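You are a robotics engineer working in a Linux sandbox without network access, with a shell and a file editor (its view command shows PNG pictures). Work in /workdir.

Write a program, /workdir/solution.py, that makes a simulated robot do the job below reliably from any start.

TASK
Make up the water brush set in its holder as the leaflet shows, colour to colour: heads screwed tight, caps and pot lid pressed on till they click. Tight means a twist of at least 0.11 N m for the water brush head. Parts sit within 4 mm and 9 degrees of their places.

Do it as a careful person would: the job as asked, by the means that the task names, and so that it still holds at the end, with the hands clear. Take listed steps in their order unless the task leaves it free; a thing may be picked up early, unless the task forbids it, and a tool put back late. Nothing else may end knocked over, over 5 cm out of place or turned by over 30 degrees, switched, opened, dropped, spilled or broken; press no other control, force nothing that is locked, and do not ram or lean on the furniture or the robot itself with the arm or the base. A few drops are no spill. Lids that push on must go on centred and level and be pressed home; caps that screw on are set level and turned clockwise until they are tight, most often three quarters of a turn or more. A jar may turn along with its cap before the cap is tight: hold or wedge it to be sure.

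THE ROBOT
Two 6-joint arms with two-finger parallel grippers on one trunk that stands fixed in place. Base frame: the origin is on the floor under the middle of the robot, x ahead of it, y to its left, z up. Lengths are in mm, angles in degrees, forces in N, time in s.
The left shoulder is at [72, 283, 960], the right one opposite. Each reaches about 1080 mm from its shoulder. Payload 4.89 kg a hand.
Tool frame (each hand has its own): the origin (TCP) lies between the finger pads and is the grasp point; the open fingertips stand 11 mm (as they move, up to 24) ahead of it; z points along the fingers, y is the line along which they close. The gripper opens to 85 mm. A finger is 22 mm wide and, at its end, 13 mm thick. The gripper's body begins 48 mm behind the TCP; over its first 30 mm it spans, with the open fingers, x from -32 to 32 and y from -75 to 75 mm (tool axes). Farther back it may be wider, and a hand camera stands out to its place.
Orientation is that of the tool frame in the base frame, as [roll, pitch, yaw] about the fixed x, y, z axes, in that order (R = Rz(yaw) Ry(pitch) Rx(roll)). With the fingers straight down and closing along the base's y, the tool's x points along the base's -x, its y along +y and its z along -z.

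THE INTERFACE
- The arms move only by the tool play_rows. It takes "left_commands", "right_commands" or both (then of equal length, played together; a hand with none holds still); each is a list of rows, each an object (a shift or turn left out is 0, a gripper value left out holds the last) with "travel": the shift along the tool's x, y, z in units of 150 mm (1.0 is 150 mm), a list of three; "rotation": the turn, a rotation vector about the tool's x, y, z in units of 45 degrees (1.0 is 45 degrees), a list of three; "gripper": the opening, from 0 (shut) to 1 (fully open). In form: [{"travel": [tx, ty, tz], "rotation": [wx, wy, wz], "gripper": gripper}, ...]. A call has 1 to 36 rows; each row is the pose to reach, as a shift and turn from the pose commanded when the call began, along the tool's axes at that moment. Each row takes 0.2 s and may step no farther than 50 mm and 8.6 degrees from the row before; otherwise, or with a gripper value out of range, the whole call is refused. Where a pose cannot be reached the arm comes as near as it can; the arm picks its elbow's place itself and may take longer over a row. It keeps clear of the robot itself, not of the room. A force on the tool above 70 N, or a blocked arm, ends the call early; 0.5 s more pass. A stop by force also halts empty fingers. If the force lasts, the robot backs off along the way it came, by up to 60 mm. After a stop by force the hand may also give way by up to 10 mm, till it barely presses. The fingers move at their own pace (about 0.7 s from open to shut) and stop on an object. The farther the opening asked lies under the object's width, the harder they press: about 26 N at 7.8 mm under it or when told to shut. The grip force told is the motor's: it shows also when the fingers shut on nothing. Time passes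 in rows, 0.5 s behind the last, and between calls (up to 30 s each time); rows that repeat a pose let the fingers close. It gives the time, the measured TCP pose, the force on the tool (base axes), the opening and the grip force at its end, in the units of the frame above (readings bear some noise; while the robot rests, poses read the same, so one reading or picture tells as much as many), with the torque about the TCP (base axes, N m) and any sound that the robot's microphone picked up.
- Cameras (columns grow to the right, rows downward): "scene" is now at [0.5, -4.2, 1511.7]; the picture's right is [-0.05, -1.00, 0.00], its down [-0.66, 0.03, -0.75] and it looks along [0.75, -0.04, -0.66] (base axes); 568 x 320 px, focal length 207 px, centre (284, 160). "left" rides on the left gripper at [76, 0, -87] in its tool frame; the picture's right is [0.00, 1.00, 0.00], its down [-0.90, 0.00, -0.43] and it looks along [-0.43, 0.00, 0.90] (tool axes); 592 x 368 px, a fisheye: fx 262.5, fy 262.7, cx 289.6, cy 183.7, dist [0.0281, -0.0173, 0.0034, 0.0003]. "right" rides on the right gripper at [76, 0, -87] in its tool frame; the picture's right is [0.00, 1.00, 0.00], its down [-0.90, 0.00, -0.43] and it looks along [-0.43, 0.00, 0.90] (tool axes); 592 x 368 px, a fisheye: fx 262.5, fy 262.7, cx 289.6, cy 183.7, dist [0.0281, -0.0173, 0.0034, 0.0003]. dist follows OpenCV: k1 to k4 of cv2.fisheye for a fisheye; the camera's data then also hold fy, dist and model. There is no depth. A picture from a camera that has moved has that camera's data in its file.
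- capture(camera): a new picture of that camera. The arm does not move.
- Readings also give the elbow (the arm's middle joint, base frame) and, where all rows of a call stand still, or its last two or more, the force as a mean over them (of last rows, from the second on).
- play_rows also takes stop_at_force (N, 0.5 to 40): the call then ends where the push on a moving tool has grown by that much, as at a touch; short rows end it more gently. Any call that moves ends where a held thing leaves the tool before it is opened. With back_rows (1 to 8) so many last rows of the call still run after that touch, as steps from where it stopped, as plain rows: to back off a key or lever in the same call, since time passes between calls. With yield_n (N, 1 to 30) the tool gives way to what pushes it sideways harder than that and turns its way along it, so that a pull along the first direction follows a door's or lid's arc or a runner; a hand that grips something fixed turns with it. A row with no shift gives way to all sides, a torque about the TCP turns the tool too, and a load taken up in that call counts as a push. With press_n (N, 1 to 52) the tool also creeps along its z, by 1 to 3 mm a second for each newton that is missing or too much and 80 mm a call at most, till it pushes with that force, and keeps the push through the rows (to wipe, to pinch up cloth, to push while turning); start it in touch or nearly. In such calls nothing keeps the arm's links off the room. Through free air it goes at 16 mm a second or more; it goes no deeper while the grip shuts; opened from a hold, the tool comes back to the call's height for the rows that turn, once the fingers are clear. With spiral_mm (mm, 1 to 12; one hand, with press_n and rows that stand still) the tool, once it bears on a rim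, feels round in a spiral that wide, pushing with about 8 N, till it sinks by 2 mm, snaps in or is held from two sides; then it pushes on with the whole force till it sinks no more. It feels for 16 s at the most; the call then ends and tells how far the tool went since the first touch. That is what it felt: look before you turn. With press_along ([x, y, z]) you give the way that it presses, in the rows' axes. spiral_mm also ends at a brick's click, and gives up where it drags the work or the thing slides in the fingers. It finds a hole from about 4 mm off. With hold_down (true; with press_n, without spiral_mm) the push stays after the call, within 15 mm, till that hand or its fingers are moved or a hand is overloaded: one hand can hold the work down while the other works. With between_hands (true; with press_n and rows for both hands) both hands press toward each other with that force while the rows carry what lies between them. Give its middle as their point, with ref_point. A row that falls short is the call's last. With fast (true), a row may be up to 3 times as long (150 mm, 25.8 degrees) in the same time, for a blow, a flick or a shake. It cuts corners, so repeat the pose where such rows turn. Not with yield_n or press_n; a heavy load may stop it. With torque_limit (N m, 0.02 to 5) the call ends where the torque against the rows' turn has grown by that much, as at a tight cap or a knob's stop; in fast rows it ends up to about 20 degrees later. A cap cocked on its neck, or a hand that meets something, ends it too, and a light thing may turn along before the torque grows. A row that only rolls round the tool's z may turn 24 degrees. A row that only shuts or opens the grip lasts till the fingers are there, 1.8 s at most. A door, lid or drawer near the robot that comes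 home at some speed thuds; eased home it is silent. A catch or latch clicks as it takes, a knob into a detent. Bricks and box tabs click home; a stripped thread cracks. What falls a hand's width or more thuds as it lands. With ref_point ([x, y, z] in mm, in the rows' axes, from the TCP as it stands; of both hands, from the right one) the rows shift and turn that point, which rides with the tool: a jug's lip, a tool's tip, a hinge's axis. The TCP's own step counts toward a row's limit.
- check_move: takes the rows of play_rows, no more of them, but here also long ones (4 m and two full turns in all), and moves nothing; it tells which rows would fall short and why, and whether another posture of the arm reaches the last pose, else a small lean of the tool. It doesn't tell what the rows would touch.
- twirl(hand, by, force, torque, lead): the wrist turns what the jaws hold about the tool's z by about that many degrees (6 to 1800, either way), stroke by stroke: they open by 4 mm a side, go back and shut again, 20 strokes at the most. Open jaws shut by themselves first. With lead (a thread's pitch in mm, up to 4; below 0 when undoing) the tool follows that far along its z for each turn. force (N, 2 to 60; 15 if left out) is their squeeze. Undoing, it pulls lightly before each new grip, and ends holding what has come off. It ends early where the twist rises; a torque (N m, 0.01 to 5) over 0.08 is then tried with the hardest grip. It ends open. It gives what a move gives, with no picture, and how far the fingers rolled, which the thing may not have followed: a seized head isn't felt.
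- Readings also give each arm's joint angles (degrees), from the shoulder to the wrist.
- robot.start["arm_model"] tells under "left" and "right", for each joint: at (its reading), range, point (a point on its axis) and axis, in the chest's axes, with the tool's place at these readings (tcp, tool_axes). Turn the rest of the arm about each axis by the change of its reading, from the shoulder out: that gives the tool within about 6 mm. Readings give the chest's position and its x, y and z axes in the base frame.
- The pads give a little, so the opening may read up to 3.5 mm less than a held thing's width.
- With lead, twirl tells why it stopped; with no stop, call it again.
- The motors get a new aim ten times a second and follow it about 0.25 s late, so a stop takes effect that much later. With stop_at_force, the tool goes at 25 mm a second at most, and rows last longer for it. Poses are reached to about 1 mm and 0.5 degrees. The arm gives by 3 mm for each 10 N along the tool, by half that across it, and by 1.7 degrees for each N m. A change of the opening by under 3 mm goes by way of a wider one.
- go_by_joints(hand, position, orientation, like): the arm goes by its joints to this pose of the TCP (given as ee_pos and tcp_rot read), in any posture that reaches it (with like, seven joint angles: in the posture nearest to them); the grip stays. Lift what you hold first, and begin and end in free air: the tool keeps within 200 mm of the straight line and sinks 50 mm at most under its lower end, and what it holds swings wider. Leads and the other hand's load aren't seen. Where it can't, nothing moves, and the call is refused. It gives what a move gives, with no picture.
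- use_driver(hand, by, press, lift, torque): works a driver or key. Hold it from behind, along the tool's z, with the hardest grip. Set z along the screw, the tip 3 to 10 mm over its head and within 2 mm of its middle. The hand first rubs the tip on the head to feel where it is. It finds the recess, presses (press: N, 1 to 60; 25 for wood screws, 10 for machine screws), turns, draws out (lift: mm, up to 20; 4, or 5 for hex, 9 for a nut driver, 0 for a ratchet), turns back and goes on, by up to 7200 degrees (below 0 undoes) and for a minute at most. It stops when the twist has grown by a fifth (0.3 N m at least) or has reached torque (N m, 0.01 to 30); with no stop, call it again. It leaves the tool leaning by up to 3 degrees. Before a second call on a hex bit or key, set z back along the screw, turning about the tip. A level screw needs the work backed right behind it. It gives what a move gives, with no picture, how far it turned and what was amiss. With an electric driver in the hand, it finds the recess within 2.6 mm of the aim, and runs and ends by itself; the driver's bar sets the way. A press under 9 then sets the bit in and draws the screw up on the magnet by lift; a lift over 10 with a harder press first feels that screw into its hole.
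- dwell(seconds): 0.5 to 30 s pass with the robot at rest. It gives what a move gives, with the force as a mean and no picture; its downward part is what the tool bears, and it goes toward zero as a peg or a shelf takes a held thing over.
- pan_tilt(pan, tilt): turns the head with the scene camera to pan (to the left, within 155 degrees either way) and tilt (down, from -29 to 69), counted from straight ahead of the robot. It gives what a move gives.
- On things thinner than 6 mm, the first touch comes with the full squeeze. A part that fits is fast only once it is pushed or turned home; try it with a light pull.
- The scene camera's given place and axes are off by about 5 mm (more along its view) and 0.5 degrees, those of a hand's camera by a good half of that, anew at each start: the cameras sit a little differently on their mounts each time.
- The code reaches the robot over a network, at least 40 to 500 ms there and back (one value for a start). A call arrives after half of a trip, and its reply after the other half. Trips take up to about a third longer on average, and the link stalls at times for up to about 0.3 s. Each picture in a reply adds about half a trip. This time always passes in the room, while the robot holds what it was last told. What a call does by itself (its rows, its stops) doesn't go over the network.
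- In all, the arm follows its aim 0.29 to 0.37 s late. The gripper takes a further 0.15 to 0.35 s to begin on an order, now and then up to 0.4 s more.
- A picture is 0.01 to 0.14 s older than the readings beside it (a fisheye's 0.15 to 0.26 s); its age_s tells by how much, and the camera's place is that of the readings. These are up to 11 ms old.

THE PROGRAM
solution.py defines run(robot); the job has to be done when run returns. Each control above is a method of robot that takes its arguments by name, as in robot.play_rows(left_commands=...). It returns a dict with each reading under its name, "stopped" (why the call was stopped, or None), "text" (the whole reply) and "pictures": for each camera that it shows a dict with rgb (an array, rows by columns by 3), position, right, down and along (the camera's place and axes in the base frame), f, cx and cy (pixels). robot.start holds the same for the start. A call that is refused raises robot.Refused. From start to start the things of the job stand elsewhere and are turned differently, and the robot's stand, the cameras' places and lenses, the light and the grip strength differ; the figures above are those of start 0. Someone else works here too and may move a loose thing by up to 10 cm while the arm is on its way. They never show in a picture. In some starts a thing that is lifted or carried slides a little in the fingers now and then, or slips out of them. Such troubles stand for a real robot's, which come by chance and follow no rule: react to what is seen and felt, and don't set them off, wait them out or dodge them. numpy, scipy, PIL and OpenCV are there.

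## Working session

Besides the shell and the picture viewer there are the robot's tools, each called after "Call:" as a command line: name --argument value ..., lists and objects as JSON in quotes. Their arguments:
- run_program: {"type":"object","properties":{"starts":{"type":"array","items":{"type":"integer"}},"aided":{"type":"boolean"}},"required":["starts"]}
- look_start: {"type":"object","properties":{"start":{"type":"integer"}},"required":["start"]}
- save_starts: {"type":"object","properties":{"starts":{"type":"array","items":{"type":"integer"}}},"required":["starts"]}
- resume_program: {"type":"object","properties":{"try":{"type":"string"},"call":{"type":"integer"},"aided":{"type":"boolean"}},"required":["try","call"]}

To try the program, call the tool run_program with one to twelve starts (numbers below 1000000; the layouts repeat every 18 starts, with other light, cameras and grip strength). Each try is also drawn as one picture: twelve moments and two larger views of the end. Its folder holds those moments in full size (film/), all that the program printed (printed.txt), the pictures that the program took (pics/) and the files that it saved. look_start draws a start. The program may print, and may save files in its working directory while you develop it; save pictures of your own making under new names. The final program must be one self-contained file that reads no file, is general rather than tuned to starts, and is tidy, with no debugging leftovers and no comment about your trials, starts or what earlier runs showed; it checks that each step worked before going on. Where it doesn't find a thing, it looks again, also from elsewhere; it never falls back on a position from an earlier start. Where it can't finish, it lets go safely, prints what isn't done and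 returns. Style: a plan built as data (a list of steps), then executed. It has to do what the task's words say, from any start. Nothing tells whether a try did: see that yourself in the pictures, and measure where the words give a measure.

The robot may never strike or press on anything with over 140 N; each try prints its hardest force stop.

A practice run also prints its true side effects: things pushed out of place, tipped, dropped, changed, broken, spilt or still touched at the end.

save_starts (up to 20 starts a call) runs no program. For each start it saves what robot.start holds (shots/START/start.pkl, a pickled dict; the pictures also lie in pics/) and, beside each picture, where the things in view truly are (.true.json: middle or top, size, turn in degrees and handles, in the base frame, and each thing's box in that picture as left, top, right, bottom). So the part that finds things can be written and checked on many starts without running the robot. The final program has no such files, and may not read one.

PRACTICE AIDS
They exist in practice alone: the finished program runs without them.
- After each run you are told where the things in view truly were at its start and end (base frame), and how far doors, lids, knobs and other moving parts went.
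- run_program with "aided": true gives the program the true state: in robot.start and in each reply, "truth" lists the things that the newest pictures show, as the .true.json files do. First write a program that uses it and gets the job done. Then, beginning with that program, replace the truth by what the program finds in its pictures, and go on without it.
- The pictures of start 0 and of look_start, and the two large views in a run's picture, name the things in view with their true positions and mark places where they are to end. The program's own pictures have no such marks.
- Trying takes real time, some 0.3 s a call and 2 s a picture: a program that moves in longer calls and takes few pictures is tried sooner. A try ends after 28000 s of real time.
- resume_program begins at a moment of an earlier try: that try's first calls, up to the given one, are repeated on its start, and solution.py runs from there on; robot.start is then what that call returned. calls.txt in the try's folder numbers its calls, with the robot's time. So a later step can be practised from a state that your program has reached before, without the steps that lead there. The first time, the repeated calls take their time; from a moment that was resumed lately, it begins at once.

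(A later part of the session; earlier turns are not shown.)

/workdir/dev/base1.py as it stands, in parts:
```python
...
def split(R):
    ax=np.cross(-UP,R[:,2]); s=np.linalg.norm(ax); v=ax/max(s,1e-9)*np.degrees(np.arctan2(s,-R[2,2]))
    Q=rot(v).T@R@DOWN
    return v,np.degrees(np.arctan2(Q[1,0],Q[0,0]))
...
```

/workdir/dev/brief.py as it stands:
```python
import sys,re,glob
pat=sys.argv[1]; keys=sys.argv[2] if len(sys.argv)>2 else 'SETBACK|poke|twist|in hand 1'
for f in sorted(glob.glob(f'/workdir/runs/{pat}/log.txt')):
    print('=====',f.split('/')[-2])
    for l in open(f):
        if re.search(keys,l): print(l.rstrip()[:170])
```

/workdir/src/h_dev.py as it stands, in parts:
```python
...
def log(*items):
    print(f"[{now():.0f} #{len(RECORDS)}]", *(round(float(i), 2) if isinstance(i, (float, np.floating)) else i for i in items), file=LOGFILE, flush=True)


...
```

Call:
run_program --starts '[49,50,51,52,53,47,54,55,56,57,58,66]'

```text
start 49: the program ran to its end; ended at 1332 s after 579 calls; force stops 0; side effects: none; picture: runs/021_start49/film.png
truly, at the start (base frame, mm): water brush barrel middle [750.0, 105.0, 746.0], turned -91.0 degrees; water brush barrel middle [756.0, 15.0, 746.0], turned -128.0 degrees; water brush barrel middle [780.0, 165.0, 746.0], turned -93.0 degrees; water pot middle [694.0, -245.0, 761.0], turned 23.0 degrees; water brush head middle [687.0, 222.0, 763.0], turned 75.0 degrees; water brush cap middle [841.0, -7.0, 760.0], turned 70.0 degrees; water brush head middle [831.0, -223.0, 763.0], turned 22.0 degrees; water brush cap middle [871.0, -252.0, 760.0], turned -47.0 degrees; water brush head middle [691.0, 47.0, 762.0], turned -72.0 degrees; water brush cap middle [794.0, -189.0,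 748.0], turned 10.0 degrees; water pot lid middle [772.0, -239.0, 746.0], turned -86.0 degrees; thick brush middle [812.0, 260.0, 757.0], turned -90.0 degrees; thick brush middle [812.0, 289.0, 757.0], turned -90.0 degrees; thin brush middle [812.0, 233.0, 755.0], turned -90.0 degrees; thin brush middle [812.0, 320.0, 755.0], turned -90.0 degrees; notched board middle [797.0, 305.0, 748.0], turned -90.0 degrees
truly, at the end (base frame, mm): water brush barrel middle [891.0, 25.0, 791.0], turned -93.0 degrees; water brush barrel middle [891.0, -20.0, 791.0], turned -93.0 degrees; water brush barrel middle [891.0, -65.0, 791.0], turned -94.0 degrees; water pot middle [889.0, -130.0, 783.0], turned 44.0 degrees; water brush head middle [891.0, 25.0, 850.0], turned 41.0 degrees; water brush cap middle [891.0, 25.0, 863.0], turned 49.0 degrees; water brush head middle [891.0, -20.0, 850.0], turned 27.0 degrees; water brush cap middle [891.0, -20.0, 863.0], turned -47.0 degrees; water brush head middle [891.0, -65.0, 849.0], turned -57.0 degrees; water brush cap middle [891.0, -65.0, 863.0], turned 29.0 degrees; water pot lid middle [889.0, -130.0, 802.0], turned -67.0 degrees; brass knob middle [722.0, 485.0, 750.0], turned -90.0 degrees; thick brush middle [812.0, 376.0, 757.0], turned -90.0 degrees; thin brush middle [812.0, 349.0, 755.0], turned -90.0 degrees; thin brush middle [812.0, 320.0, 755.0], turned -90.0 degrees; notched board middle [797.0, 305.0, 748.0], turned -90.0 degrees
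The water brush set is made up.

start 50: the program ran to its end; ended at 1625 s after 742 calls; force stops 0; side effects: none; picture: runs/021_start50/film.png
truly, at the start (base frame, mm): water brush barrel middle [731.0, 46.0, 746.0], turned -92.0 degrees; water brush barrel middle [748.0, -4.0, 746.0], turned -94.0 degrees; water brush barrel middle [758.0, 128.0, 746.0], turned -91.0 degrees; water pot middle [726.0, -259.0, 761.0], turned -48.0 degrees; water brush head middle [879.0, 112.0, 763.0], turned -113.0 degrees; water brush cap middle [850.0, 48.0, 760.0], turned 23.0 degrees; water brush head middle [813.0, -251.0, 763.0], turned -31.0 degrees; water brush cap middle [813.0, 47.0, 760.0], turned 67.0 degrees; water brush head middle [818.0, -11.0, 762.0], turned 159.0 degrees; water brush cap middle [714.0, -81.0, 748.0], turned 92.0 degrees; water pot lid middle [878.0, -270.0, 746.0], turned -173.0 degrees; thick brush middle [812.0, 210.0, 757.0], turned -90.0 degrees; thin brush middle [812.0, 183.0, 755.0], turned -90.0 degrees; thick brush middle [812.0, 239.0, 757.0], turned -90.0 degrees; notched board middle [797.0, 255.0, 748.0], turned -90.0 degrees; thin brush middle [812.0, 270.0, 755.0], turned -90.0 degrees
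truly, at the end (base frame, mm): water brush barrel middle [891.0, -25.0, 791.0], turned -93.0 degrees; water brush barrel middle [891.0, -70.0, 791.0], turned -95.0 degrees; water brush barrel middle [891.0, -115.0, 791.0], turned -92.0 degrees; water pot middle [890.0, -179.0, 783.0], turned -29.0 degrees; water brush head middle [891.0, -25.0, 850.0], turned -155.0 degrees; water brush cap middle [891.0, -25.0, 863.0], turned 3.0 degrees; water brush head middle [891.0, -70.0, 850.0], turned -26.0 degrees; water brush cap middle [891.0, -70.0, 863.0], turned 6.0 degrees; water brush head middle [891.0, -115.0, 849.0], turned -173.0 degrees; water brush cap middle [891.0, -115.0, 863.0], turned -124.0 degrees; water pot lid middle [890.0, -179.0, 802.0], turned 154.0 degrees; brass knob middle [722.0, 435.0, 750.0], turned -90.0 degrees; spacer sleeve middle [782.0, 545.0, 760.0], turned -90.0 degrees; thick brush middle [812.0, 326.0, 757.0], turned -90.0 degrees; thin brush middle [812.0, 299.0, 755.0], turned -90.0 degrees; thin brush middle [812.0, 270.0, 755.0], turned -90.0 degrees
Setback: the red barrel does not find its seat.
The water brush set is made up.

start 51: the program ran to its end; ended at 1737 s after 715 calls; force stops 0; side effects: none; picture: runs/021_start51/film.png
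truly, at the start (base frame, mm): water brush barrel middle [791.0, 238.0, 746.0], turned -76.0 degrees; water brush barrel middle [760.0, 191.0, 746.0], turned -94.0 degrees; water brush barrel middle [859.0, 321.0, 746.0], turned -107.0 degrees; water pot middle [725.0, -45.0, 761.0], turned 60.0 degrees; water brush head middle [690.0, 77.0, 763.0], turned 67.0 degrees; water brush cap middle [816.0, 182.0, 760.0], turned 167.0 degrees; water brush head middle [774.0, 337.0, 763.0], turned 59.0 degrees; water brush cap middle [896.0, -92.0, 760.0], turned -82.0 degrees; water brush head middle [785.0, -9.0, 762.0], turned 72.0 degrees; water brush cap middle [842.0, 127.0, 760.0], turned 113.0 degrees; water pot lid middle [822.0, -86.0, 746.0], turned -96.0 degrees; peg board middle [762.0, 85.0, 747.0], turned -90.0 degrees; thin brush middle [812.0, 383.0, 755.0], turned -90.0 degrees; thick brush middle [812.0, 410.0, 757.0], turned -90.0 degrees; thick brush middle [812.0, 439.0, 757.0], turned -90.0 degrees
truly, at the end (base frame, mm): water brush barrel middle [891.0, 175.0, 791.0], turned -94.0 degrees; water brush barrel middle [891.0, 130.0, 791.0], turned -94.0 degrees; water brush barrel middle [891.0, 85.0, 791.0], turned -95.0 degrees; water pot middle [890.0, 20.0, 783.0], turned 78.0 degrees; water brush head middle [891.0, 175.0, 850.0], turned 32.0 degrees; water brush cap middle [891.0, 175.0, 863.0], turned 145.0 degrees; water brush head middle [891.0, 130.0, 850.0], turned 155.0 degrees; water brush cap middle [891.0, 130.0, 863.0], turned -24.0 degrees; water brush head middle [891.0, 85.0, 849.0], turned 78.0 degrees; water brush cap middle [891.0, 85.0, 863.0], turned 134.0 degrees; water pot lid middle [890.0, 20.0, 802.0], turned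 -77.0 degrees; thick brush middle [812.0, 410.0, 757.0], turned -90.0 degrees; thick brush middle [812.0, 439.0, 757.0], turned -90.0 degrees; thin brush middle [812.0, 383.0, 755.0], turned -90.0 degrees; notched board middle [797.0, 455.0, 748.0], turned -90.0 degrees; thin brush middle [812.0, 470.0, 755.0], turned -90.0 degrees
Setback: the green barrel has slid in the fingers.
Setback: the green barrel has slid in the fingers.
Setback: the green barrel has slid in the fingers.
Setback: the red barrel has slid in the fingers.
The water brush set is made up.

start 52: the program ran to its end; ended at 1629 s after 698 calls; force stops 0; side effects: none; picture: runs/021_start52/film.png
truly, at the start (base frame, mm): water brush barrel middle [749.0, 190.0, 746.0], turned -81.0 degrees; water brush barrel middle [696.0, 122.0, 746.0], turned -89.0 degrees; water brush barrel middle [730.0, 247.0, 746.0], turned -72.0 degrees; water pot middle [696.0, -70.0, 761.0], turned -97.0 degrees; water brush head middle [646.0, -46.0, 763.0], turned 159.0 degrees; water brush cap middle [626.0, 68.0, 760.0], turned 22.0 degrees; water brush head middle [776.0, 28.0, 763.0], turned 35.0 degrees; water brush cap middle [733.0, -146.0, 760.0], turned 106.0 degrees; water brush head middle [776.0, -29.0, 762.0], turned -97.0 degrees; water brush cap middle [657.0, -139.0, 760.0], turned 19.0 degrees; water pot lid middle [785.0, -146.0, 746.0], turned -90.0 degrees; thin brush middle [762.0, 333.0, 755.0], turned -90.0 degrees; thick brush middle [762.0, 360.0, 757.0], turned -90.0 degrees; thick brush middle [762.0, 389.0, 757.0], turned -90.0 degrees; notched board middle [747.0, 405.0, 748.0], turned -90.0 degrees; thin brush middle [762.0, 420.0, 755.0], turned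 -90.0 degrees
truly, at the end (base frame, mm): water brush barrel middle [841.0, 125.0, 791.0], turned -94.0 degrees; water brush barrel middle [841.0, 80.0, 791.0], turned -93.0 degrees; water brush barrel middle [841.0, 35.0, 791.0], turned -95.0 degrees; water pot middle [839.0, -30.0, 783.0], turned -77.0 degrees; water brush head middle [841.0, 125.0, 850.0], turned -116.0 degrees; water brush cap middle [841.0, 125.0, 863.0], turned 1.0 degrees; water brush head middle [841.0, 80.0, 850.0], turned 52.0 degrees; water brush cap middle [841.0, 80.0, 863.0], turned -154.0 degrees; water brush head middle [841.0, 35.0, 849.0], turned -73.0 degrees; water brush cap middle [841.0, 35.0, 863.0], turned 39.0 degrees; water pot lid middle [839.0, -30.0, 802.0], turned -74.0 degrees; thick brush middle [762.0, 389.0, 757.0], turned -90.0 degrees; thin brush middle [762.0, 420.0, 755.0], turned -90.0 degrees; thin brush middle [762.0, 449.0, 755.0], turned -90.0 degrees; notched board middle [747.0, 405.0, 748.0], turned -90.0 degrees; thick brush middle [762.0, 360.0, 757.0], turned -90.0 degrees
Setback: the right arm stopped in row 14 (right hand): the held thing left the tool; the commanded pose is now the measured one.
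The water brush set is made up.

start 53: the program ran to its end; ended at 1337 s after 571 calls; force stops 0; side effects: none; picture: runs/021_start53/film.png
truly, at the start (base frame, mm): water brush barrel middle [784.0, 90.0, 746.0], turned -96.0 degrees; water brush barrel middle [770.0, 19.0, 746.0], turned -87.0 degrees; water brush barrel middle [755.0, 135.0, 746.0], turned -91.0 degrees; water pot middle [813.0, -240.0, 761.0], turned -160.0 degrees; water brush head middle [694.0, -12.0, 763.0], turned -145.0 degrees; water brush cap middle [693.0, -75.0, 760.0], turned 71.0 degrees; water brush head middle [827.0, -8.0, 747.0], turned 104.0 degrees; water brush cap middle [712.0, -191.0, 760.0], turned 44.0 degrees; water brush head middle [723.0, 78.0, 762.0], turned -67.0 degrees; water brush cap middle [932.0, 227.0, 760.0], turned -135.0 degrees; water pot lid middle [719.0, -261.0, 746.0], turned 0.0 degrees; thin brush middle [812.0, 233.0, 755.0], turned -90.0 degrees; thick brush middle [812.0, 260.0, 757.0], turned -90.0 degrees; thick brush middle [812.0, 289.0, 757.0], turned -90.0 degrees; notched board middle [797.0, 305.0, 748.0], turned -90.0 degrees; thin brush middle [812.0, 320.0, 755.0], turned -90.0 degrees
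truly, at the end (base frame, mm): water brush barrel middle [891.0, 25.0, 791.0], turned -95.0 degrees; water brush barrel middle [891.0, -20.0, 791.0], turned -94.0 degrees; water brush barrel middle [891.0, -65.0, 791.0], turned -93.0 degrees; water pot middle [889.0, -130.0, 783.0], turned -140.0 degrees; water brush head middle [891.0, 25.0, 850.0], turned -180.0 degrees; water brush cap middle [891.0, 25.0, 863.0], turned 49.0 degrees; water brush head middle [891.0, -20.0, 850.0], turned 143.0 degrees; water brush cap middle [891.0, -20.0, 863.0], turned 43.0 degrees; water brush head middle [891.0, -65.0, 849.0], turned -51.0 degrees; water brush cap middle [891.0, -65.0, 863.0], turned -113.0 degrees; water pot lid middle [889.0, -130.0, 802.0], turned 19.0 degrees; brass knob middle [722.0, 485.0, 750.0], turned -90.0 degrees; thick brush middle [812.0, 376.0, 757.0], turned -90.0 degrees; thin brush middle [812.0, 349.0, 755.0], turned -90.0 degrees; thin brush middle [812.0, 320.0, 755.0], turned -90.0 degrees; notched board middle [797.0, 305.0, 748.0], turned -90.0 degrees
The water brush set is made up.

start 47: the program ran to its end; ended at 1502 s after 748 calls; force stops 0; side effects: none; picture: runs/021_start47/film.png
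truly, at the start (base frame, mm): water brush barrel middle [812.0, 188.0, 746.0], turned -89.0 degrees; water brush barrel middle [733.0, 124.0, 746.0], turned -108.0 degrees; water brush barrel middle [698.0, 201.0, 746.0], turned -112.0 degrees; water pot middle [694.0, -124.0, 761.0], turned -54.0 degrees; water brush head middle [728.0, -223.0, 763.0], turned -60.0 degrees; water brush cap middle [682.0, -183.0, 760.0], turned -159.0 degrees; water brush head middle [763.0, -143.0, 763.0], turned 143.0 degrees; water brush cap middle [772.0, -77.0, 760.0], turned -151.0 degrees; water brush head middle [651.0, 279.0, 762.0], turned 78.0 degrees; water brush cap middle [652.0, 42.0, 760.0], turned -158.0 degrees; water pot lid middle [811.0, -204.0, 746.0], turned 90.0 degrees; thick brush middle [762.0, 310.0, 757.0], turned -90.0 degrees; thick brush middle [762.0, 339.0, 757.0], turned -90.0 degrees; thin brush middle [762.0, 283.0, 755.0], turned -90.0 degrees; thin brush middle [762.0, 370.0, 755.0], turned -90.0 degrees; notched board middle [747.0, 355.0, 748.0], turned -90.0 degrees
truly, at the end (base frame, mm): water brush barrel middle [841.0, 75.0, 791.0], turned -95.0 degrees; water brush barrel middle [841.0, 30.0, 791.0], turned -94.0 degrees; water brush barrel middle [841.0, -15.0, 791.0], turned -93.0 degrees; water pot middle [840.0, -80.0, 783.0], turned -34.0 degrees; water brush head middle [841.0, 75.0, 850.0], turned -96.0 degrees; water brush cap middle [841.0, 75.0, 863.0], turned 171.0 degrees; water brush head middle [841.0, 30.0, 850.0], turned 145.0 degrees; water brush cap middle [841.0, 30.0, 863.0], turned -150.0 degrees; water brush head middle [841.0, -15.0, 849.0], turned 105.0 degrees; water brush cap middle [841.0, -15.0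, 863.0], turned -137.0 degrees; water pot lid middle [840.0, -80.0, 802.0], turned 106.0 degrees; brass knob middle [672.0, 535.0, 750.0], turned -90.0 degrees; thick brush middle [762.0, 426.0, 757.0], turned -90.0 degrees; thin brush middle [762.0, 399.0, 755.0], turned -90.0 degrees; thin brush middle [762.0, 370.0, 755.0], turned -90.0 degrees; thick brush middle [762.0, 339.0, 757.0], turned -90.0 degrees
Setback: the yellow lid does not find its seat.
The water brush set is made up.

start 54: the program ran to its end; ended at 1593 s after 704 calls; force stops 0; side effects: none; picture: runs/021_start54/film.png
truly, at the start (base frame, mm): water brush barrel middle [785.0, 82.0, 746.0], turned -86.0 degrees; water brush barrel middle [764.0, 39.0, 746.0], turned -90.0 degrees; water brush barrel middle [744.0, 125.0, 746.0], turned -85.0 degrees; water pot middle [748.0, -245.0, 761.0], turned 0.0 degrees; water brush head middle [796.0, -96.0, 771.0], turned -117.0 degrees; water brush cap middle [703.0, 83.0, 760.0], turned -149.0 degrees; water brush head middle [761.0, -139.0, 763.0], turned -145.0 degrees; water brush cap middle [825.0, 137.0, 760.0], turned -136.0 degrees; water brush head middle [821.0, 189.0, 762.0], turned 118.0 degrees; water brush cap middle [837.0, 36.0, 760.0], turned 121.0 degrees; water pot lid middle [846.0, -197.0, 746.0], turned -129.0 degrees; peg board middle [762.0, -65.0, 747.0], turned -90.0 degrees; thin brush middle [812.0, 233.0, 755.0], turned -90.0 degrees; thick brush middle [812.0, 260.0, 757.0], turned -90.0 degrees; thick brush middle [812.0, 289.0, 757.0], turned -90.0 degrees; notched board middle [797.0, 305.0, 748.0], turned -90.0 degrees
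truly, at the end (base frame, mm): water brush barrel middle [891.0, 25.0, 791.0], turned -95.0 degrees; water brush barrel middle [891.0, -20.0, 791.0], turned -94.0 degrees; water brush barrel middle [891.0, -65.0, 791.0], turned -95.0 degrees; water pot middle [889.0, -130.0, 783.0], turned 19.0 degrees; water brush head middle [891.0, 25.0, 850.0], turned -60.0 degrees; water brush cap middle [891.0, 25.0, 863.0], turned -171.0 degrees; water brush head middle [891.0, -20.0, 850.0], turned -54.0 degrees; water brush cap middle [891.0, -20.0, 863.0], turned -137.0 degrees; water brush head middle [891.0, -65.0, 849.0], turned 122.0 degrees; water brush cap middle [891.0, -65.0, 863.0], turned 141.0 degrees; water pot lid middle [889.0, -130.0, 802.0], turned -137.0 degrees; brass knob middle [722.0, 485.0, 750.0], turned -90.0 degrees; thick brush middle [812.0, 376.0, 757.0], turned -90.0 degrees; thin brush middle [812.0, 349.0, 755.0], turned -90.0 degrees; thin brush middle [812.0, 320.0, 755.0], turned -90.0 degrees; notched board middle [797.0, 305.0, 748.0], turned -90.0 degrees
Setback: the green barrel has slid in the fingers.
Setback: the blue barrel has slid in the fingers.
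Setback: the blue barrel came down on something.
The water brush set is made up.

start 55: the program ran to its end; ended at 1440 s after 668 calls; force stops 0; side effects: none; picture: runs/021_start55/film.png
truly, at the start (base frame, mm): water brush barrel middle [853.0, 96.0, 746.0], turned -81.0 degrees; water brush barrel middle [810.0, 46.0, 746.0], turned -85.0 degrees; water brush barrel middle [922.0, 151.0, 746.0], turned -100.0 degrees; water pot middle [795.0, -223.0, 761.0], turned -89.0 degrees; water brush head middle [742.0, -234.0, 763.0], turned 127.0 degrees; water brush cap middle [735.0, -44.0, 760.0], turned -152.0 degrees; water brush cap middle [835.0, -153.0, 760.0], turned -105.0 degrees; water brush head middle [729.0, -111.0, 762.0], turned -110.0 degrees; water brush cap middle [749.0, -163.0, 760.0], turned -9.0 degrees; water pot lid middle [899.0, -229.0, 746.0], turned 4.0 degrees; thin brush middle [862.0, 233.0, 755.0], turned -90.0 degrees; thick brush middle [862.0, 260.0, 757.0], turned -90.0 degrees; thick brush middle [862.0, 289.0, 757.0], turned -90.0 degrees; notched board middle [847.0, 305.0, 748.0], turned -90.0 degrees; thin brush middle [862.0, 320.0, 755.0], turned -90.0 degrees; thin brush middle [862.0, 349.0, 755.0], turned -90.0 degrees
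truly, at the end (base frame, mm): water brush barrel middle [941.0, 25.0, 791.0], turned -94.0 degrees; water brush barrel middle [941.0, -20.0, 791.0], turned -93.0 degrees; water brush barrel middle [942.0, -65.0, 791.0], turned -90.0 degrees; water pot middle [940.0, -129.0, 783.0], turned -68.0 degrees; water brush head middle [941.0, 25.0, 850.0], turned -176.0 degrees; water brush cap middle [941.0, 25.0, 863.0], turned -159.0 degrees; water brush head middle [941.0, -20.0, 850.0], turned -17.0 degrees; water brush cap middle [941.0, -20.0, 863.0], turned -105.0 degrees; water brush head middle [942.0, -65.0, 849.0], turned -81.0 degrees; water brush cap middle [942.0, -65.0, 863.0], turned 7.0 degrees; water pot lid middle [940.0, -129.0, 802.0], turned 2.0 degrees; brass knob middle [772.0, 485.0, 750.0], turned -90.0 degrees; thick brush middle [862.0, 376.0, 757.0], turned -90.0 degrees; thin brush middle [862.0, 349.0, 755.0], turned -90.0 degrees; thin brush middle [862.0, 320.0, 755.0], turned -90.0 degrees; notched board middle [847.0, 305.0, 748.0], turned -90.0 degrees
The water brush set is made up.

start 56: the program ran to its end; ended at 1418 s after 643 calls; force stops 0; side effects: none; picture: runs/021_start56/film.png
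truly, at the start (base frame, mm): water brush barrel middle [732.0, 91.0, 746.0], turned -95.0 degrees; water brush barrel middle [802.0, 25.0, 746.0], turned -94.0 degrees; water brush barrel middle [780.0, 181.0, 746.0], turned -101.0 degrees; water pot middle [721.0, -207.0, 761.0], turned 83.0 degrees; water brush head middle [771.0, -210.0, 763.0], turned -75.0 degrees; water brush cap middle [776.0, 137.0, 760.0], turned 22.0 degrees; water brush head middle [861.0, 143.0, 763.0], turned -120.0 degrees; water brush cap middle [849.0, -250.0, 760.0], turned 147.0 degrees; water brush head middle [701.0, -155.0, 762.0], turned 121.0 degrees; water brush cap middle [813.0, 58.0, 760.0], turned 131.0 degrees; water pot lid middle [829.0, -184.0, 746.0], turned -103.0 degrees; peg board middle [762.0, -65.0, 747.0], turned -90.0 degrees; thin brush middle [812.0, 233.0, 755.0], turned -90.0 degrees; thick brush middle [812.0, 260.0, 757.0], turned -90.0 degrees; thick brush middle [812.0, 289.0, 757.0], turned -90.0 degrees; notched board middle [797.0, 305.0, 748.0], turned -90.0 degrees
truly, at the end (base frame, mm): water brush barrel middle [891.0, 25.0, 791.0], turned -93.0 degrees; water brush barrel middle [891.0, -20.0, 791.0], turned -94.0 degrees; water brush barrel middle [891.0, -65.0, 791.0], turned -94.0 degrees; water pot middle [889.0, -130.0, 783.0], turned 100.0 degrees; water brush head middle [891.0, 25.0, 850.0], turned 93.0 degrees; water brush cap middle [891.0, 25.0, 863.0], turned 4.0 degrees; water brush head middle [891.0, -20.0, 850.0], turned -113.0 degrees; water brush cap middle [891.0, -20.0, 863.0], turned 149.0 degrees; water brush head middle [891.0, -65.0, 849.0], turned -162.0 degrees; water brush cap middle [891.0, -65.0, 863.0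], turned 62.0 degrees; water pot lid middle [889.0, -130.0, 802.0], turned -79.0 degrees; brass knob middle [722.0, 485.0, 750.0], turned -90.0 degrees; thick brush middle [812.0, 376.0, 757.0], turned -90.0 degrees; thin brush middle [812.0, 349.0, 755.0], turned -90.0 degrees; thin brush middle [812.0, 320.0, 755.0], turned -90.0 degrees; notched board middle [797.0, 305.0, 748.0], turned -90.0 degrees
Setback: the green barrel has slid in the fingers.
The water brush set is made up.

start 57: the program ran to its end; ended at 1458 s after 659 calls; force stops 0; side effects: none; picture: runs/021_start57/film.png
truly, at the start (base frame, mm): water brush barrel middle [741.0, 101.0, 746.0], turned -92.0 degrees; water brush barrel middle [689.0, 44.0, 746.0], turned -71.0 degrees; water brush barrel middle [770.0, 160.0, 746.0], turned -114.0 degrees; water pot middle [650.0, -193.0, 761.0], turned 25.0 degrees; water brush head middle [833.0, -219.0, 763.0], turned 135.0 degrees; water brush cap middle [735.0, -196.0, 760.0], turned -99.0 degrees; water brush head middle [782.0, -121.0, 763.0], turned -91.0 degrees; water brush cap middle [884.0, -229.0, 760.0], turned -178.0 degrees; water brush head middle [693.0, 140.0, 762.0], turned 167.0 degrees; water brush cap middle [766.0, 59.0, 760.0], turned -143.0 degrees; water pot lid middle [754.0, -227.0, 746.0], turned -75.0 degrees; thin brush middle [762.0, 233.0, 755.0], turned -90.0 degrees; thick brush middle [762.0, 260.0, 757.0], turned -90.0 degrees; thick brush middle [762.0, 289.0, 757.0], turned -90.0 degrees; thin brush middle [762.0, 320.0, 755.0], turned -90.0 degrees; notched board middle [747.0, 305.0, 748.0], turned -90.0 degrees
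truly, at the end (base frame, mm): water brush barrel middle [841.0, 25.0, 791.0], turned -95.0 degrees; water brush barrel middle [841.0, -20.0, 791.0], turned -95.0 degrees; water brush barrel middle [841.0, -65.0, 791.0], turned -93.0 degrees; water pot middle [840.0, -129.0, 783.0], turned 45.0 degrees; water brush head middle [841.0, 25.0, 850.0], turned 160.0 degrees; water brush cap middle [841.0, 25.0, 863.0], turned -109.0 degrees; water brush head middle [841.0, -20.0, 850.0], turned -84.0 degrees; water brush cap middle [841.0, -20.0, 863.0], turned -178.0 degrees; water brush head middle [841.0, -65.0, 849.0], turned -166.0 degrees; water brush cap middle [841.0, -65.0, 863.0], turned -123.0 degrees; water pot lid middle [840.0, -129.0, 802.0], turned -50.0 degrees; brass knob middle [672.0, 485.0, 750.0], turned -90.0 degrees; thick brush middle [762.0, 376.0, 757.0], turned -90.0 degrees; thin brush middle [762.0, 349.0, 755.0], turned -90.0 degrees; thin brush middle [762.0, 320.0, 755.0], turned -90.0 degrees; notched board middle [747.0, 305.0, 748.0], turned -90.0 degrees
Setback: the red barrel is not in the fingers.
The water brush set is made up.

start 58: the program ran to its end; ended at 1355 s after 618 calls; force stops 0; side effects: none; picture: runs/021_start58/film.png
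truly, at the start (base frame, mm): water brush barrel middle [852.0, 185.0, 746.0], turned -85.0 degrees; water brush barrel middle [834.0, 87.0, 746.0], turned -59.0 degrees; water brush barrel middle [742.0, 178.0, 746.0], turned -70.0 degrees; water pot middle [712.0, -219.0, 761.0], turned -158.0 degrees; water brush head middle [715.0, 65.0, 763.0], turned 173.0 degrees; water brush cap middle [843.0, -90.0, 760.0], turned -147.0 degrees; water brush head middle [778.0, -196.0, 763.0], turned 80.0 degrees; water brush cap middle [782.0, -257.0, 760.0], turned -177.0 degrees; water brush head middle [755.0, 68.0, 762.0], turned -88.0 degrees; water brush cap middle [703.0, -166.0, 760.0], turned -97.0 degrees; water pot lid middle [845.0, -200.0, 746.0], turned 54.0 degrees; peg board middle [762.0, -65.0, 747.0], turned -90.0 degrees; thin brush middle [812.0, 233.0, 755.0], turned -90.0 degrees; thick brush middle [812.0, 260.0, 757.0], turned -90.0 degrees; thick brush middle [812.0, 289.0, 757.0], turned -90.0 degrees; notched board middle [797.0, 305.0, 748.0], turned -90.0 degrees
truly, at the end (base frame, mm): water brush barrel middle [891.0, 25.0, 791.0], turned -93.0 degrees; water brush barrel middle [891.0, -20.0, 791.0], turned -93.0 degrees; water brush barrel middle [891.0, -65.0, 791.0], turned -93.0 degrees; water pot middle [889.0, -129.0, 783.0], turned -140.0 degrees; water brush head middle [891.0, 25.0, 850.0], turned 139.0 degrees; water brush cap middle [891.0, 25.0, 863.0], turned -167.0 degrees; water brush head middle [891.0, -20.0, 850.0], turned 87.0 degrees; water brush cap middle [891.0, -20.0, 863.0], turned -176.0 degrees; water brush head middle [891.0, -65.0, 849.0], turned -172.0 degrees; water brush cap middle [891.0, -65.0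, 863.0], turned -55.0 degrees; water pot lid middle [889.0, -129.0, 802.0], turned 44.0 degrees; brass knob middle [722.0, 485.0, 750.0], turned -90.0 degrees; thick brush middle [812.0, 376.0, 757.0], turned -90.0 degrees; thin brush middle [812.0, 349.0, 755.0], turned -90.0 degrees; thin brush middle [812.0, 320.0, 755.0], turned -90.0 degrees; notched board middle [797.0, 305.0, 748.0], turned -90.0 degrees
Setback: something is in the way of the blue head.
The water brush set is made up.

start 66: the program ran to its end; ended at 1418 s after 626 calls; force stops 0; side effects: none; picture: runs/021_start66/film.png
truly, at the start (base frame, mm): water brush barrel middle [710.0, 144.0, 746.0], turned -87.0 degrees; water brush barrel middle [737.0, 87.0, 746.0], turned -90.0 degrees; water brush barrel middle [703.0, 211.0, 746.0], turned -114.0 degrees; water pot middle [705.0, -122.0, 761.0], turned -179.0 degrees; water brush head middle [673.0, 85.0, 747.0], turned 9.0 degrees; water brush cap middle [669.0, -13.0, 768.0], turned 101.0 degrees; water brush head middle [801.0, 162.0, 763.0], turned -123.0 degrees; water brush cap middle [678.0, 171.0, 760.0], turned -92.0 degrees; water brush head middle [769.0, 208.0, 762.0], turned 174.0 degrees; water brush cap middle [835.0, -176.0, 760.0], turned 15.0 degrees; water pot lid middle [734.0, -201.0, 746.0], turned 24.0 degrees; peg board middle [681.0, -13.0, 747.0], turned -79.0 degrees; thin brush middle [762.0, 283.0, 755.0], turned -90.0 degrees; thick brush middle [762.0, 310.0, 757.0], turned -90.0 degrees; thick brush middle [762.0, 339.0, 757.0], turned -90.0 degrees; notched board middle [747.0, 355.0, 748.0], turned -90.0 degrees
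truly, at the end (base frame, mm): water brush barrel middle [841.0, 75.0, 791.0], turned -94.0 degrees; water brush barrel middle [841.0, 30.0, 791.0], turned -95.0 degrees; water brush barrel middle [841.0, -15.0, 791.0], turned -93.0 degrees; water pot middle [839.0, -79.0, 783.0], turned -160.0 degrees; water brush head middle [841.0, 75.0, 850.0], turned 25.0 degrees; water brush cap middle [841.0, 75.0, 863.0], turned 85.0 degrees; water brush head middle [841.0, 30.0, 850.0], turned -100.0 degrees; water brush cap middle [841.0, 30.0, 863.0], turned -92.0 degrees; water brush head middle [841.0, -15.0, 849.0], turned -161.0 degrees; water brush cap middle [841.0, -15.0, 863.0], turned 37.0 degrees; water pot lid middle [839.0, -79.0, 802.0], turned 45.0 degrees; brass knob middle [672.0, 535.0, 750.0], turned -90.0 degrees; thick brush middle [762.0, 426.0, 757.0], turned -90.0 degrees; thin brush middle [762.0, 399.0, 755.0], turned -90.0 degrees; thin brush middle [762.0, 370.0, 755.0], turned -90.0 degrees; thick brush middle [762.0, 339.0, 757.0], turned -90.0 degrees
Setback: the green barrel has slid in the fingers.
The water brush set is made up.
```

```bash
cd /workdir && ls runs | tail -14 && python dev/brief.py '021_start50' 'SETBACK|barrel|in hand|poke|rubs' | head -70
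```

```text
020_start3
020_start7
021_start47
021_start49
021_start50
021_start51
021_start52
021_start53
021_start54
021_start55
021_start56
021_start57
021_start58
021_start66
===== 021_start50
[68 #12] found blue barrel [727.6  46.4 745.5] 0.99
[68 #12] found green barrel [744.8  -4.1 745.5] 0.88
[68 #12] found red barrel [754.5 128.  745.5] 0.88
[68 #12] fetch green barrel -inf None None
[68 #12] shift green barrel right skew 0 margin 9.0 9.0 from [744.8  -4.1 745.5] to [743.4  -0.3 745.5] 0
[106 #13] hover green barrel right match 0.89 moved [ 0.5  0.  -0. ] before  after
[113 #13] gripped green barrel right 17.5 24.8
[127 #13] put down green barrel height 0.15
[130 #13] fetch green barrel 9.0 right 0
[134 #14] hover green barrel right match 0.89 moved [ 1.3 -0.5 -0. ] before  after
[140 #14] gripped green barrel right 16.7 24.9
[150 #15] in hand 1  slide 2.64 match 0.79
[162 #15]    poke [0. 0.] foot [ 0.3  0.2 -0.2] []
[167 #16]    on_seat green barrel 0 [ 0.6  0.3 -1.3] [-0.1 -0. ] 0.8
[167 #16]    on_seat green barrel 4 [ 0.1  0.3 -0.8] [ 0.1 -0.1] 0.78
[167 #16]    on_seat green barrel 8 [-0.3  0.4 -0.4] [ 0.3 -0.1] 0.77
[167 #16] let go green barrel   seat
[167 #16] DONE green barrel
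[167 #16] fetch blue barrel -inf None None
[167 #16] shift blue barrel left skew 0 margin 9.0 9.0 from [727.6  46.4 745.5] to [728.4  44.7 745.5] -120
[184 #17] hover blue barrel left match 0.89 moved [-0.  0. -0.] before  after
[189 #17] gripped blue barrel left 17.3 23.8
[200 #17] put down blue barrel height 0.45
[204 #17] fetch blue barrel 9.0 left -120
[208 #18] hover blue barrel left match 0.95 moved [-0.1 -0.1 -0. ] before  after
[213 #18] gripped blue barrel left 16.8 24.7
[222 #19] in hand 1  slide 0.63 match 0.84
[234 #19]    poke [0. 0.] foot [ 0.1 -0.6  0.4] []
[238 #20]    on_seat blue barrel 0 [-0.  -0.1 -0.5] [ 0.2 -0.2] 0.78
[238 #20]    on_seat blue barrel 4 [-0.3 -0.1 -0.2] [ 0.3 -0.2] 0.76
[238 #20]    on_seat blue barrel 8 [ 0.2 -0.2  7.8] [ 0.1 -0.1] 0.29
[238 #20] let go blue barrel   seat
[238 #20] DONE blue barrel
[238 #20] fetch red barrel -inf None None
[238 #20] shift red barrel left skew 0 margin 9.0 9.0 from [754.5 128.  745.5] to [758.5 104.7 745.5] 15
[250 #21] hover red barrel left match 0.79 moved [ 0.2 -0.2 -0. ] before  after
[260 #21] gripped red barrel left 17.2 24.7
[276 #21] put down red barrel height 0.38
[280 #21] fetch red barrel 9.0 left 15
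[284 #22] hover red barrel left match 0.92 moved [ 0.9 -0.  -0. ] before  after
[291 #22] gripped red barrel left 17.3 25.1
[303 #23] in hand 1  slide 1.84 match 0.69
[311 #23]    poke [0. 0.] foot [-0.6 -0.2 28.8] []
[318 #23]    poke [0.9 0. ] foot [ 0.9 -0.5 28.8] []
[323 #23]    poke [0.5 0.8] foot [ 0.3  0.4 28.8] []
[331 #23]    poke [-0.4  0.8] foot [-2.1  0.9 25.5] []
[339 #23]    poke [-0.9  0. ] foot [-2.   0.2 25. ] []
[346 #23]    poke [-0.5 -0.8] foot [-1.2 -0.5 26.3] []
[352 #23]    poke [ 0.5 -0.8] foot [ 0.3 -1.2 28.9] []
[359 #23]    poke [1.8 0. ] foot [ 0.8  0.2 28.8] []
[362 #23]    poke [1.4 1.2] foot [ 1.2  1.1 28.9] []
[370 #23]    poke [0.3 1.8] foot [ 0.2  2.3 28.7] []
[377 #23]    poke [-0.9  1.6] foot [-0.1  1.4 28.8] []
[385 #23]    poke [-1.7  0.6] foot [-1.6  0.3 25.7] []
[388 #23]    poke [-1.7 -0.6] foot [-1.8 -0.6 25. ] []
[394 #23]    poke [-0.9 -1.6] foot [-1.3 -1.2 26. ] []
[401 #23]    poke [ 0.3 -1.8] foot [ 0.6 -1.9 28.6] []
[408 #23]    poke [ 1.4 -1.2] foot [ 1.1 -1.4 28.6] []
[408 #23] SETBACK the red barrel does not find its seat
[423 #23] put down red barrel height 2.3
[496 #34]    on_seat green barrel 0 [-0.6  0.3 -0.7] [ 0.3 -0.2] 0.75
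[496 #34]    on_seat green barrel 4 [-0.7  0.3 -0.6] [ 0.3 -0.2] 0.76
[496 #34]    on_seat green barrel 8 [-0.7  0.3 -0.5] [ 0.3 -0.2] 0.75
[496 #34]    on_seat blue barrel 0 [-0.8 -0.3 -0.4] [ 0.7 -0.1] 0.72
[496 #34]    on_seat blue barrel 4 [-0.9 -0.3 -0.4] [ 0.8 -0.1] 0.73
[496 #34]    on_seat blue barrel 8 [-0.9 -0.3 -0.4] [ 0.8 -0.1] 0.72
[496 #34]    on_seat red barrel 0 [-0.1  0.1  3. ] [-0.   0.1] 0.0
[496 #34]    on_seat red barrel 4 [-0.1  0.1  3.3] [-0.  0.] 0.0
[496 #34]    on_seat red barrel 8 [ 0.1  0.1 12.1] [ 0. -0.] 0.0
```

```bash
cd /workdir && python dev/brief.py '021_start47' 'SETBACK|lid|pot|in hand|poke|rubs|press' | tail -50
```

```text
[1206 #50]    poke [-0.4  0.8] foot [-0.5  0.6  8.1] []
[1214 #50]    poke [-0.9  0. ] foot [-0.7  0.4  8.1] []
[1220 #50]    poke [-0.5 -0.8] foot [-0.4 -0.9  8.4] []
[1227 #50]    poke [ 0.5 -0.8] foot [ 1.3 -1.7  8.1] []
[1234 #50]    poke [1.8 0. ] foot [1.6 0.2 8.2] []
[1237 #50]    poke [1.4 1.2] foot [2.  1.8 8. ] []
[1241 #50]    poke [0.3 1.8] foot [0.6 1.9 8.5] []
[1244 #50]    poke [-0.9  1.6] foot [-1.1  1.7  8.3] []
[1250 #50]    poke [-1.7  0.6] foot [-2.   0.2  8.1] []
[1257 #50]    poke [-1.7 -0.6] foot [-0.9 -1.1  8.5] []
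[1260 #50]    poke [-0.9 -1.6] foot [-0.7 -1.9  8.1] []
[1263 #50]    poke [ 0.3 -1.8] foot [ 0.  -1.7  8. ] []
[1270 #50]    poke [ 1.4 -1.2] foot [ 1.  -0.   8.1] []
[1270 #50] SETBACK the yellow lid does not find its seat
[1280 #50] put down yellow lid height 0.4
[1342 #61]    on_seat white pot 0 [0.3 0.6 0.4] [ 0.1 -0.2] 0.94
[1342 #61]    on_seat white pot 4 [0.3 0.6 0.4] [ 0.1 -0.2] 0.94
[1342 #61]    on_seat white pot 8 [0.3 0.6 0.4] [ 0.1 -0.2] 0.94
[1342 #61]    on_seat yellow lid 0 [-0.1 -0.  -2.8] [ 0. -0.] 0.0
[1342 #61]    on_seat yellow lid 4 [0.3 0.2 8. ] [-0.1  0. ] 0.0
[1342 #61]    on_seat yellow lid 8 [ 0.6 -0.1 14.8] [0.1 0. ] 0.0
[1342 #61] found yellow lid [ 811.5 -203.3  745.4] 0.9
[1342 #61] review white pot [0.3 0.6 0.4] True False
[1342 #61] review yellow lid [ -27.5 -124.1  -56. ] False False
[1342 #61] fetch yellow lid 9.0 right 0
[1357 #62] hover yellow lid right match 0.89 moved [ 0.3  0.2 -0. ] before  after
[1364 #62] gripped yellow lid right 50.8 43.4
[1370 #63] in hand 1  slide 0.95 match 0.91
[1377 #63]    poke [0. 0.] foot [0.5 0.6 7.7] []
[1384 #63]    poke [0.9 0. ] foot [ 1.  -0.3  8.2] []
[1391 #63]    poke [0.5 0.8] foot [1.  0.5 8. ] []
[1397 #63]    poke [-0.4  0.8] foot [-1.   0.4  7.8] []
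[1404 #63]    poke [-0.9  0. ] foot [-1.5  0.2  7.9] []
[1411 #63]    poke [-0.5 -0.8] foot [-0.6  0.3  7.8] []
[1419 #63]    poke [ 0.5 -0.8] foot [ 0.7 -0.8  1.4] []
[1420 #63]    press [ 0.8 -0.7  1.3] [0.2, -0.5, 1.8] []
[1422 #63]    press [ 0.9 -0.6  1.1] [-0.2, 0.0, 6.0] []
[1423 #63]    press [ 0.5 -0.6  1. ] [0.5, -0.7, 7.4] []
[1424 #63]    press [ 0.6 -0.6  1. ] [-1.1, -0.1, 9.8] []
[1425 #63]    press [ 0.9 -0.4  0. ] [-0.2, -1.5, 10.9] ['snap']
[1426 #63]    press [ 1.2 -0.3 -0.1] [-0.9, -0.5, 13.5] ['snap']
[1430 #64]    on_seat yellow lid 0 [ 0.5 -0.1  1.2] [0.3 0.1] 0.87
[1430 #64]    on_seat yellow lid 4 [ 0.4 -0.2  1.3] [0.3 0.1] 0.87
[1430 #64]    on_seat yellow lid 8 [ 0.3 -0.2  1.4] [0.4 0.1] 0.87
[1430 #64] let go yellow lid   seat
[1430 #64] DONE yellow lid
[1492 #75]    on_seat yellow lid 0 [ 0.7 -0.3  0.7] [0.2 0. ] 0.9
[1492 #75]    on_seat yellow lid 4 [ 0.7 -0.3  0.8] [0.2 0. ] 0.9
[1492 #75]    on_seat yellow lid 8 [ 0.7 -0.3  0.8] [0.2 0. ] 0.9
[1492 #75] review yellow lid [ 0.7 -0.3  0.8] True True
```

```bash
cd /workdir && python dev/brief.py '021_start47' 'SETBACK|lid|pot|in hand|poke|rubs|press|above' | tail -75 | head -28; cat > dev/pokes.py <<'EOF'
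import sys,re,glob,collections
st=collections.defaultdict(list)
for pat in sys.argv[1:]:
  for f in sorted(glob.glob(f'/workdir/runs/{pat}/log.txt')):
    cur=None;n=0;last=None
    for l in open(f):
        m=re.search(r'gripped (\w+) (\w+)',l)
        if m or 'SETBACK' in l or 'DONE' in l:
            if cur and n: st[cur].append((n,f.split('/')[-2][-2:],last))
            n=0
            if m: cur=m.group(2)
        if ' poke ' in l: n+=1; last=re.search(r'foot (\[.*?\])',l).group(1)
for k,v in st.items():
    print(k,len(v),collections.Counter(n for n,_,_ in v).most_common())
    print('   ',[(n,s,l) for n,s,l in v if n>1])
print([l for n,s,l in st['lid']])
EOF
python dev/pokes.py '019_*' '021_*'
```

```text
[1121 #44]    press [-0.   0.6  1.2] [-0.1, 0.2, 3.2] []
[1122 #44]    press [0.  0.5 1.1] [0.3, -0.4, 5.0] []
[1123 #44]    press [-0.   0.2  1.2] [0.0, 0.2, 6.2] []
[1125 #44]    press [ 0.4 -0.5  0. ] [0.0, -0.9, 8.4] ['snap']
[1126 #44]    press [ 0.8 -0.1 -0.1] [-0.2, -0.2, 10.0] ['snap']
[1130 #45] fetch white pot 9.0 right 0
[1139 #46] hover white pot right match 0.93 moved [ 0.2 -0.1 -0. ] before  after
[1147 #46] gripped white pot right 43.2 43.2
[1153 #46] above seat, margin 9.0 heading 20
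[1153 #47] in hand 1  slide 0.43 match 0.94
[1162 #47]    poke [0. 0.] foot [-0.1 -0.9  0.3] []
[1166 #48]    on_seat white pot 0 [ 0.4 -0.6  0.3] [-0.2  0.5] 0.86
[1166 #48]    on_seat white pot 4 [ 0.2 -0.7  0.4] [-0.1  0.5] 0.86
[1166 #48]    on_seat white pot 8 [ 0.  -0.7  0.6] [-0.1  0.5] 0.86
[1166 #48] let go white pot   seat
[1166 #48] DONE white pot
[1166 #48] fetch yellow lid 9.0 right 0
[1170 #49] hover yellow lid right match 0.89 moved [0.1 0.2 0. ] before  after
[1177 #49] gripped yellow lid right 51.0 42.9
[1183 #49] above seat, margin 9.0 heading 20
[1183 #50] in hand 1  slide 0.36 match 0.9
[1190 #50]    poke [0. 0.] foot [-0.6 -0.2  8.3] []
[1197 #50]    poke [0.9 0. ] foot [ 1.4 -0.5  8. ] []
[1200 #50]    poke [0.5 0.8] foot [0.1 1.3 8.2] []
[1206 #50]    poke [-0.4  0.8] foot [-0.5  0.6  8.1] []
[1214 #50]    poke [-0.9  0. ] foot [-0.7  0.4  8.1] []
[1220 #50]    poke [-0.5 -0.8] foot [-0.4 -0.9  8.4] []
[1227 #50]    poke [ 0.5 -0.8] foot [ 1.3 -1.7  8.1] []
barrel 73 [(1, 63), (2, 3), (4, 2), (3, 1), (5, 1), (16, 1), (11, 1), (12, 1)]
    [(2, '36', '[0.7 0.7 0.3]'), (2, '37', '[ 1.  -0.4  0.6]'), (3, '37', '[ 0.2 -0.1  0.2]'), (4, '40', '[-1.   0.3  0.8]'), (5, '43', '[-1.8 -0.3  0.6]'), (2, '49', '[0.9 0.6 0.6]'), (16, '50', '[ 1.1 -1.4 28.6]'), (11, '52', '[-0.2  1.   0.6]'), (4, '52', '[-1.  -0.7  1.2]'), (12, '57', '[-1.6  0.7  0.5]')]
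head 72 [(1, 70), (2, 2)]
    [(2, '54', '[ 0.1 -0.1  4. ]'), (2, '56', '[0.8 0.1 4.9]')]
cap 72 [(1, 71), (2, 1)]
    [(2, '37', '[2.7 0.6 1. ]')]
pot 22 [(1, 21), (2, 1)]
    [(2, '54', '[1.2 0.4 0.9]')]
lid 23 [(1, 13), (2, 4), (4, 2), (16, 1), (7, 1), (5, 1), (3, 1)]
    [(2, '39', '[0.2 0.6 1.6]'), (2, '41', '[ 1.  -0.6  1.4]'), (2, '42', '[ 0.4 -0.5  1.6]'), (2, '45', '[ 1.2 -0.5  1.4]'), (4, '46', '[-0.5  0.4  1.2]'), (16, '47', '[ 1.  -0.   8.1]'), (7, '47', '[ 0.7 -0.8  1.4]'), (5, '49', '[-0.2 -0.3  2.4]'), (3, '58', '[0.2 0.3 1.7]'), (4, '66', '[0.7 0.8 1.4]')]
['[ 0.5 -0.5  1.2]', '[1.  0.  1.6]', '[ 0.1 -0.3  1.6]', '[0.2 0.6 1.6]', '[ 1.  -0.6  1.4]', '[ 0.4 -0.5  1.6]', '[-0.2  0.2  1.4]', '[-0.3 -0.5  1.4]', '[ 1.2 -0.5  1.4]', '[-0.5  0.4  1.2]', '[ 1.  -0.   8.1]', '[ 0.7 -0.8  1.4]', '[-0.2 -0.3  2.4]', '[-0.2  0.4  1.6]', '[ 0.1 -0.3  1.3]', '[ 0.1 -0.7  1.6]', '[-0.1  0.   1.7]', '[ 0.3 -0.2  1.8]', '[0.7 0.4 1.4]', '[-0.4 -0.6  1.5]', '[ 0.5 -0.7  1.6]', '[0.2 0.3 1.7]', '[0.7 0.8 1.4]']
```

```bash
cd /workdir && for s in 51 52 54 56 57 58 66; do grep -B7 -A3 SETBACK runs/021_start$s/log.txt | grep -v "on_seat\|found\|review" | cut -c1-170 | sed "s/^/$s /"; done | head -130
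```

```text
51 [106 #13] gripped green barrel left 17.3 39.2
51 [120 #13] put down green barrel height -0.13
51 [124 #13] fetch green barrel 9.0 left -60
51 [128 #14] hover green barrel left match 0.87 moved [-0.4  0.7 -0. ] before  after 
51 [133 #14] gripped green barrel left 16.7 39.0
51 [142 #14] above seat, margin 9.0 heading 0
51 [142 #15] in hand 1  slide 3.64 match 0.8
51 [142 #15] SETBACK the green barrel has slid in the fingers 
51 [156 #15] put down green barrel height -0.2
51 --
51 [225 #26] fetch green barrel 9.0 left -59
51 [257 #27] hover green barrel left match 0.82 moved [ 0.5 -0.2 -0. ] before  after 
51 [267 #27] gripped green barrel left 16.8 39.0
51 [276 #27] above seat, margin 9.0 heading 0
51 [276 #28] in hand 1  slide 4.15 match 0.79
51 [276 #28] SETBACK the green barrel has slid in the fingers 
51 [290 #28] put down green barrel height 0.0
51 --
51 [359 #39] fetch green barrel 9.0 left -58
51 [386 #40] hover green barrel left match 0.86 moved [ 0.5 -0.5 -0. ] before  after 
51 [393 #40] gripped green barrel left 16.7 39.2
51 [402 #40] above seat, margin 9.0 heading 0
51 [402 #41] in hand 1  slide 3.76 match 0.8
51 [402 #41] SETBACK the green barrel has slid in the fingers 
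51 [416 #41] put down green barrel height 0.1
51 --
51 [632 #60] gripped red barrel left 16.8 38.7
51 [645 #60] put down red barrel height 0.22
51 [649 #60] fetch red barrel 9.0 left 45
51 [652 #61] hover red barrel left match 0.9 moved [ 0.1  0.1 -0. ] before  after 
51 [659 #61] gripped red barrel left 17.1 38.8
51 [669 #61] above seat, margin 7.5 heading 0
51 [669 #62] in hand 1  slide 4.6 match 0.82
51 [669 #62] SETBACK the red barrel has slid in the fingers 
51 [684 #62] put down red barrel height -0.3
52 [1182 #36] let go red head   seat 
52 [1182 #36] DONE red head
52 [1182 #36] fetch green cap 9.0 right 0
52 [1188 #37] hover green cap right match 0.75 moved [ 0.3 -0.3 -0. ] before  after 
52 [1198 #37] gripped green cap right 15.6 32.9
52 [1204 #37] SETBACK the right arm stopped in row 14 (right hand): the held thing left the tool; the commanded pose is now the measured one 
54 [106 #13] gripped green barrel left 16.8 32.6
54 [120 #13] put down green barrel height -0.23
54 [124 #13] fetch green barrel 9.0 left 0
54 [128 #14] hover green barrel left match 0.85 moved [ 0.3  0.1 -0. ] before  after 
54 [134 #14] gripped green barrel left 17.1 33.0
54 [144 #14] above seat, margin 9.0 heading 0
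54 [144 #15] in hand 1  slide 3.21 match 0.77
54 [144 #15] SETBACK the green barrel has slid in the fingers 
54 [158 #15] put down green barrel height -0.3
54 --
54 [318 #30] gripped blue barrel left 16.8 33.1
54 [331 #30] put down blue barrel height -0.43
54 [334 #30] fetch blue barrel 9.0 left 60
54 [338 #31] hover blue barrel left match 0.89 moved [ 0.6  1.2 -0. ] before  after 
54 [346 #31] gripped blue barrel left 16.7 33.1
54 [355 #31] above seat, margin 6.5 heading 0
54 [355 #32] in hand 1  slide 3.74 match 0.75
54 [355 #32] SETBACK the blue barrel has slid in the fingers 
54 [368 #32] put down blue barrel height 4.2
54 [372 #32] SETBACK the blue barrel came down on something 
56 [137 #14] gripped green barrel left 16.9 42.1
56 [154 #14] put down green barrel height -0.39
56 [158 #14] fetch green barrel 9.0 left 15
56 [162 #15] hover green barrel left match 0.84 moved [-0.2  0.4 -0. ] before  after 
56 [172 #15] gripped green barrel left 16.9 43.4
56 [181 #15] above seat, margin 9.0 heading 0
56 [181 #16] in hand 1  slide 3.52 match 0.79
56 [181 #16] SETBACK the green barrel has slid in the fingers 
56 [194 #16] put down green barrel height 0.0
57 [305 #20] let go blue barrel   seat 
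57 [305 #20] DONE blue barrel
57 [305 #20] fetch red barrel -inf None None
57 [305 #20] shift red barrel left skew 0 margin 9.0 9.0 from [766.4 162.  745.8] to [772.9 147.2 745.8] -90
57 [317 #21] hover red barrel left match 0.9 moved [-0.  -0.1 -0. ] before  after 
57 [323 #21] gripped red barrel left 0.2 20.6
57 [323 #21] SETBACK the red barrel is not in the fingers 
58 [514 #28] let go green head   seat 
58 [514 #28] DONE green head
58 [514 #28] fetch blue head 9.0 left 0
58 [524 #29] hover blue head left match 0.77 moved [0.2 0.3 0. ] before  after 
58 [528 #29] SETBACK something is in the way of the blue head 
66 [99 #13] gripped green barrel left 17.1 26.7
66 [113 #13] put down green barrel height -1.0
66 [116 #13] fetch green barrel 9.0 left 15
66 [120 #14] hover green barrel left match 0.88 moved [ 0.8  0.9 -0. ] before  after 
66 [125 #14] gripped green barrel left 16.7 26.6
66 [135 #14] above seat, margin 9.0 heading 0
66 [135 #15] in hand 1  slide 4.65 match 0.87
66 [135 #15] SETBACK the green barrel has slid in the fingers 
66 [149 #15] put down green barrel height 0.5
```

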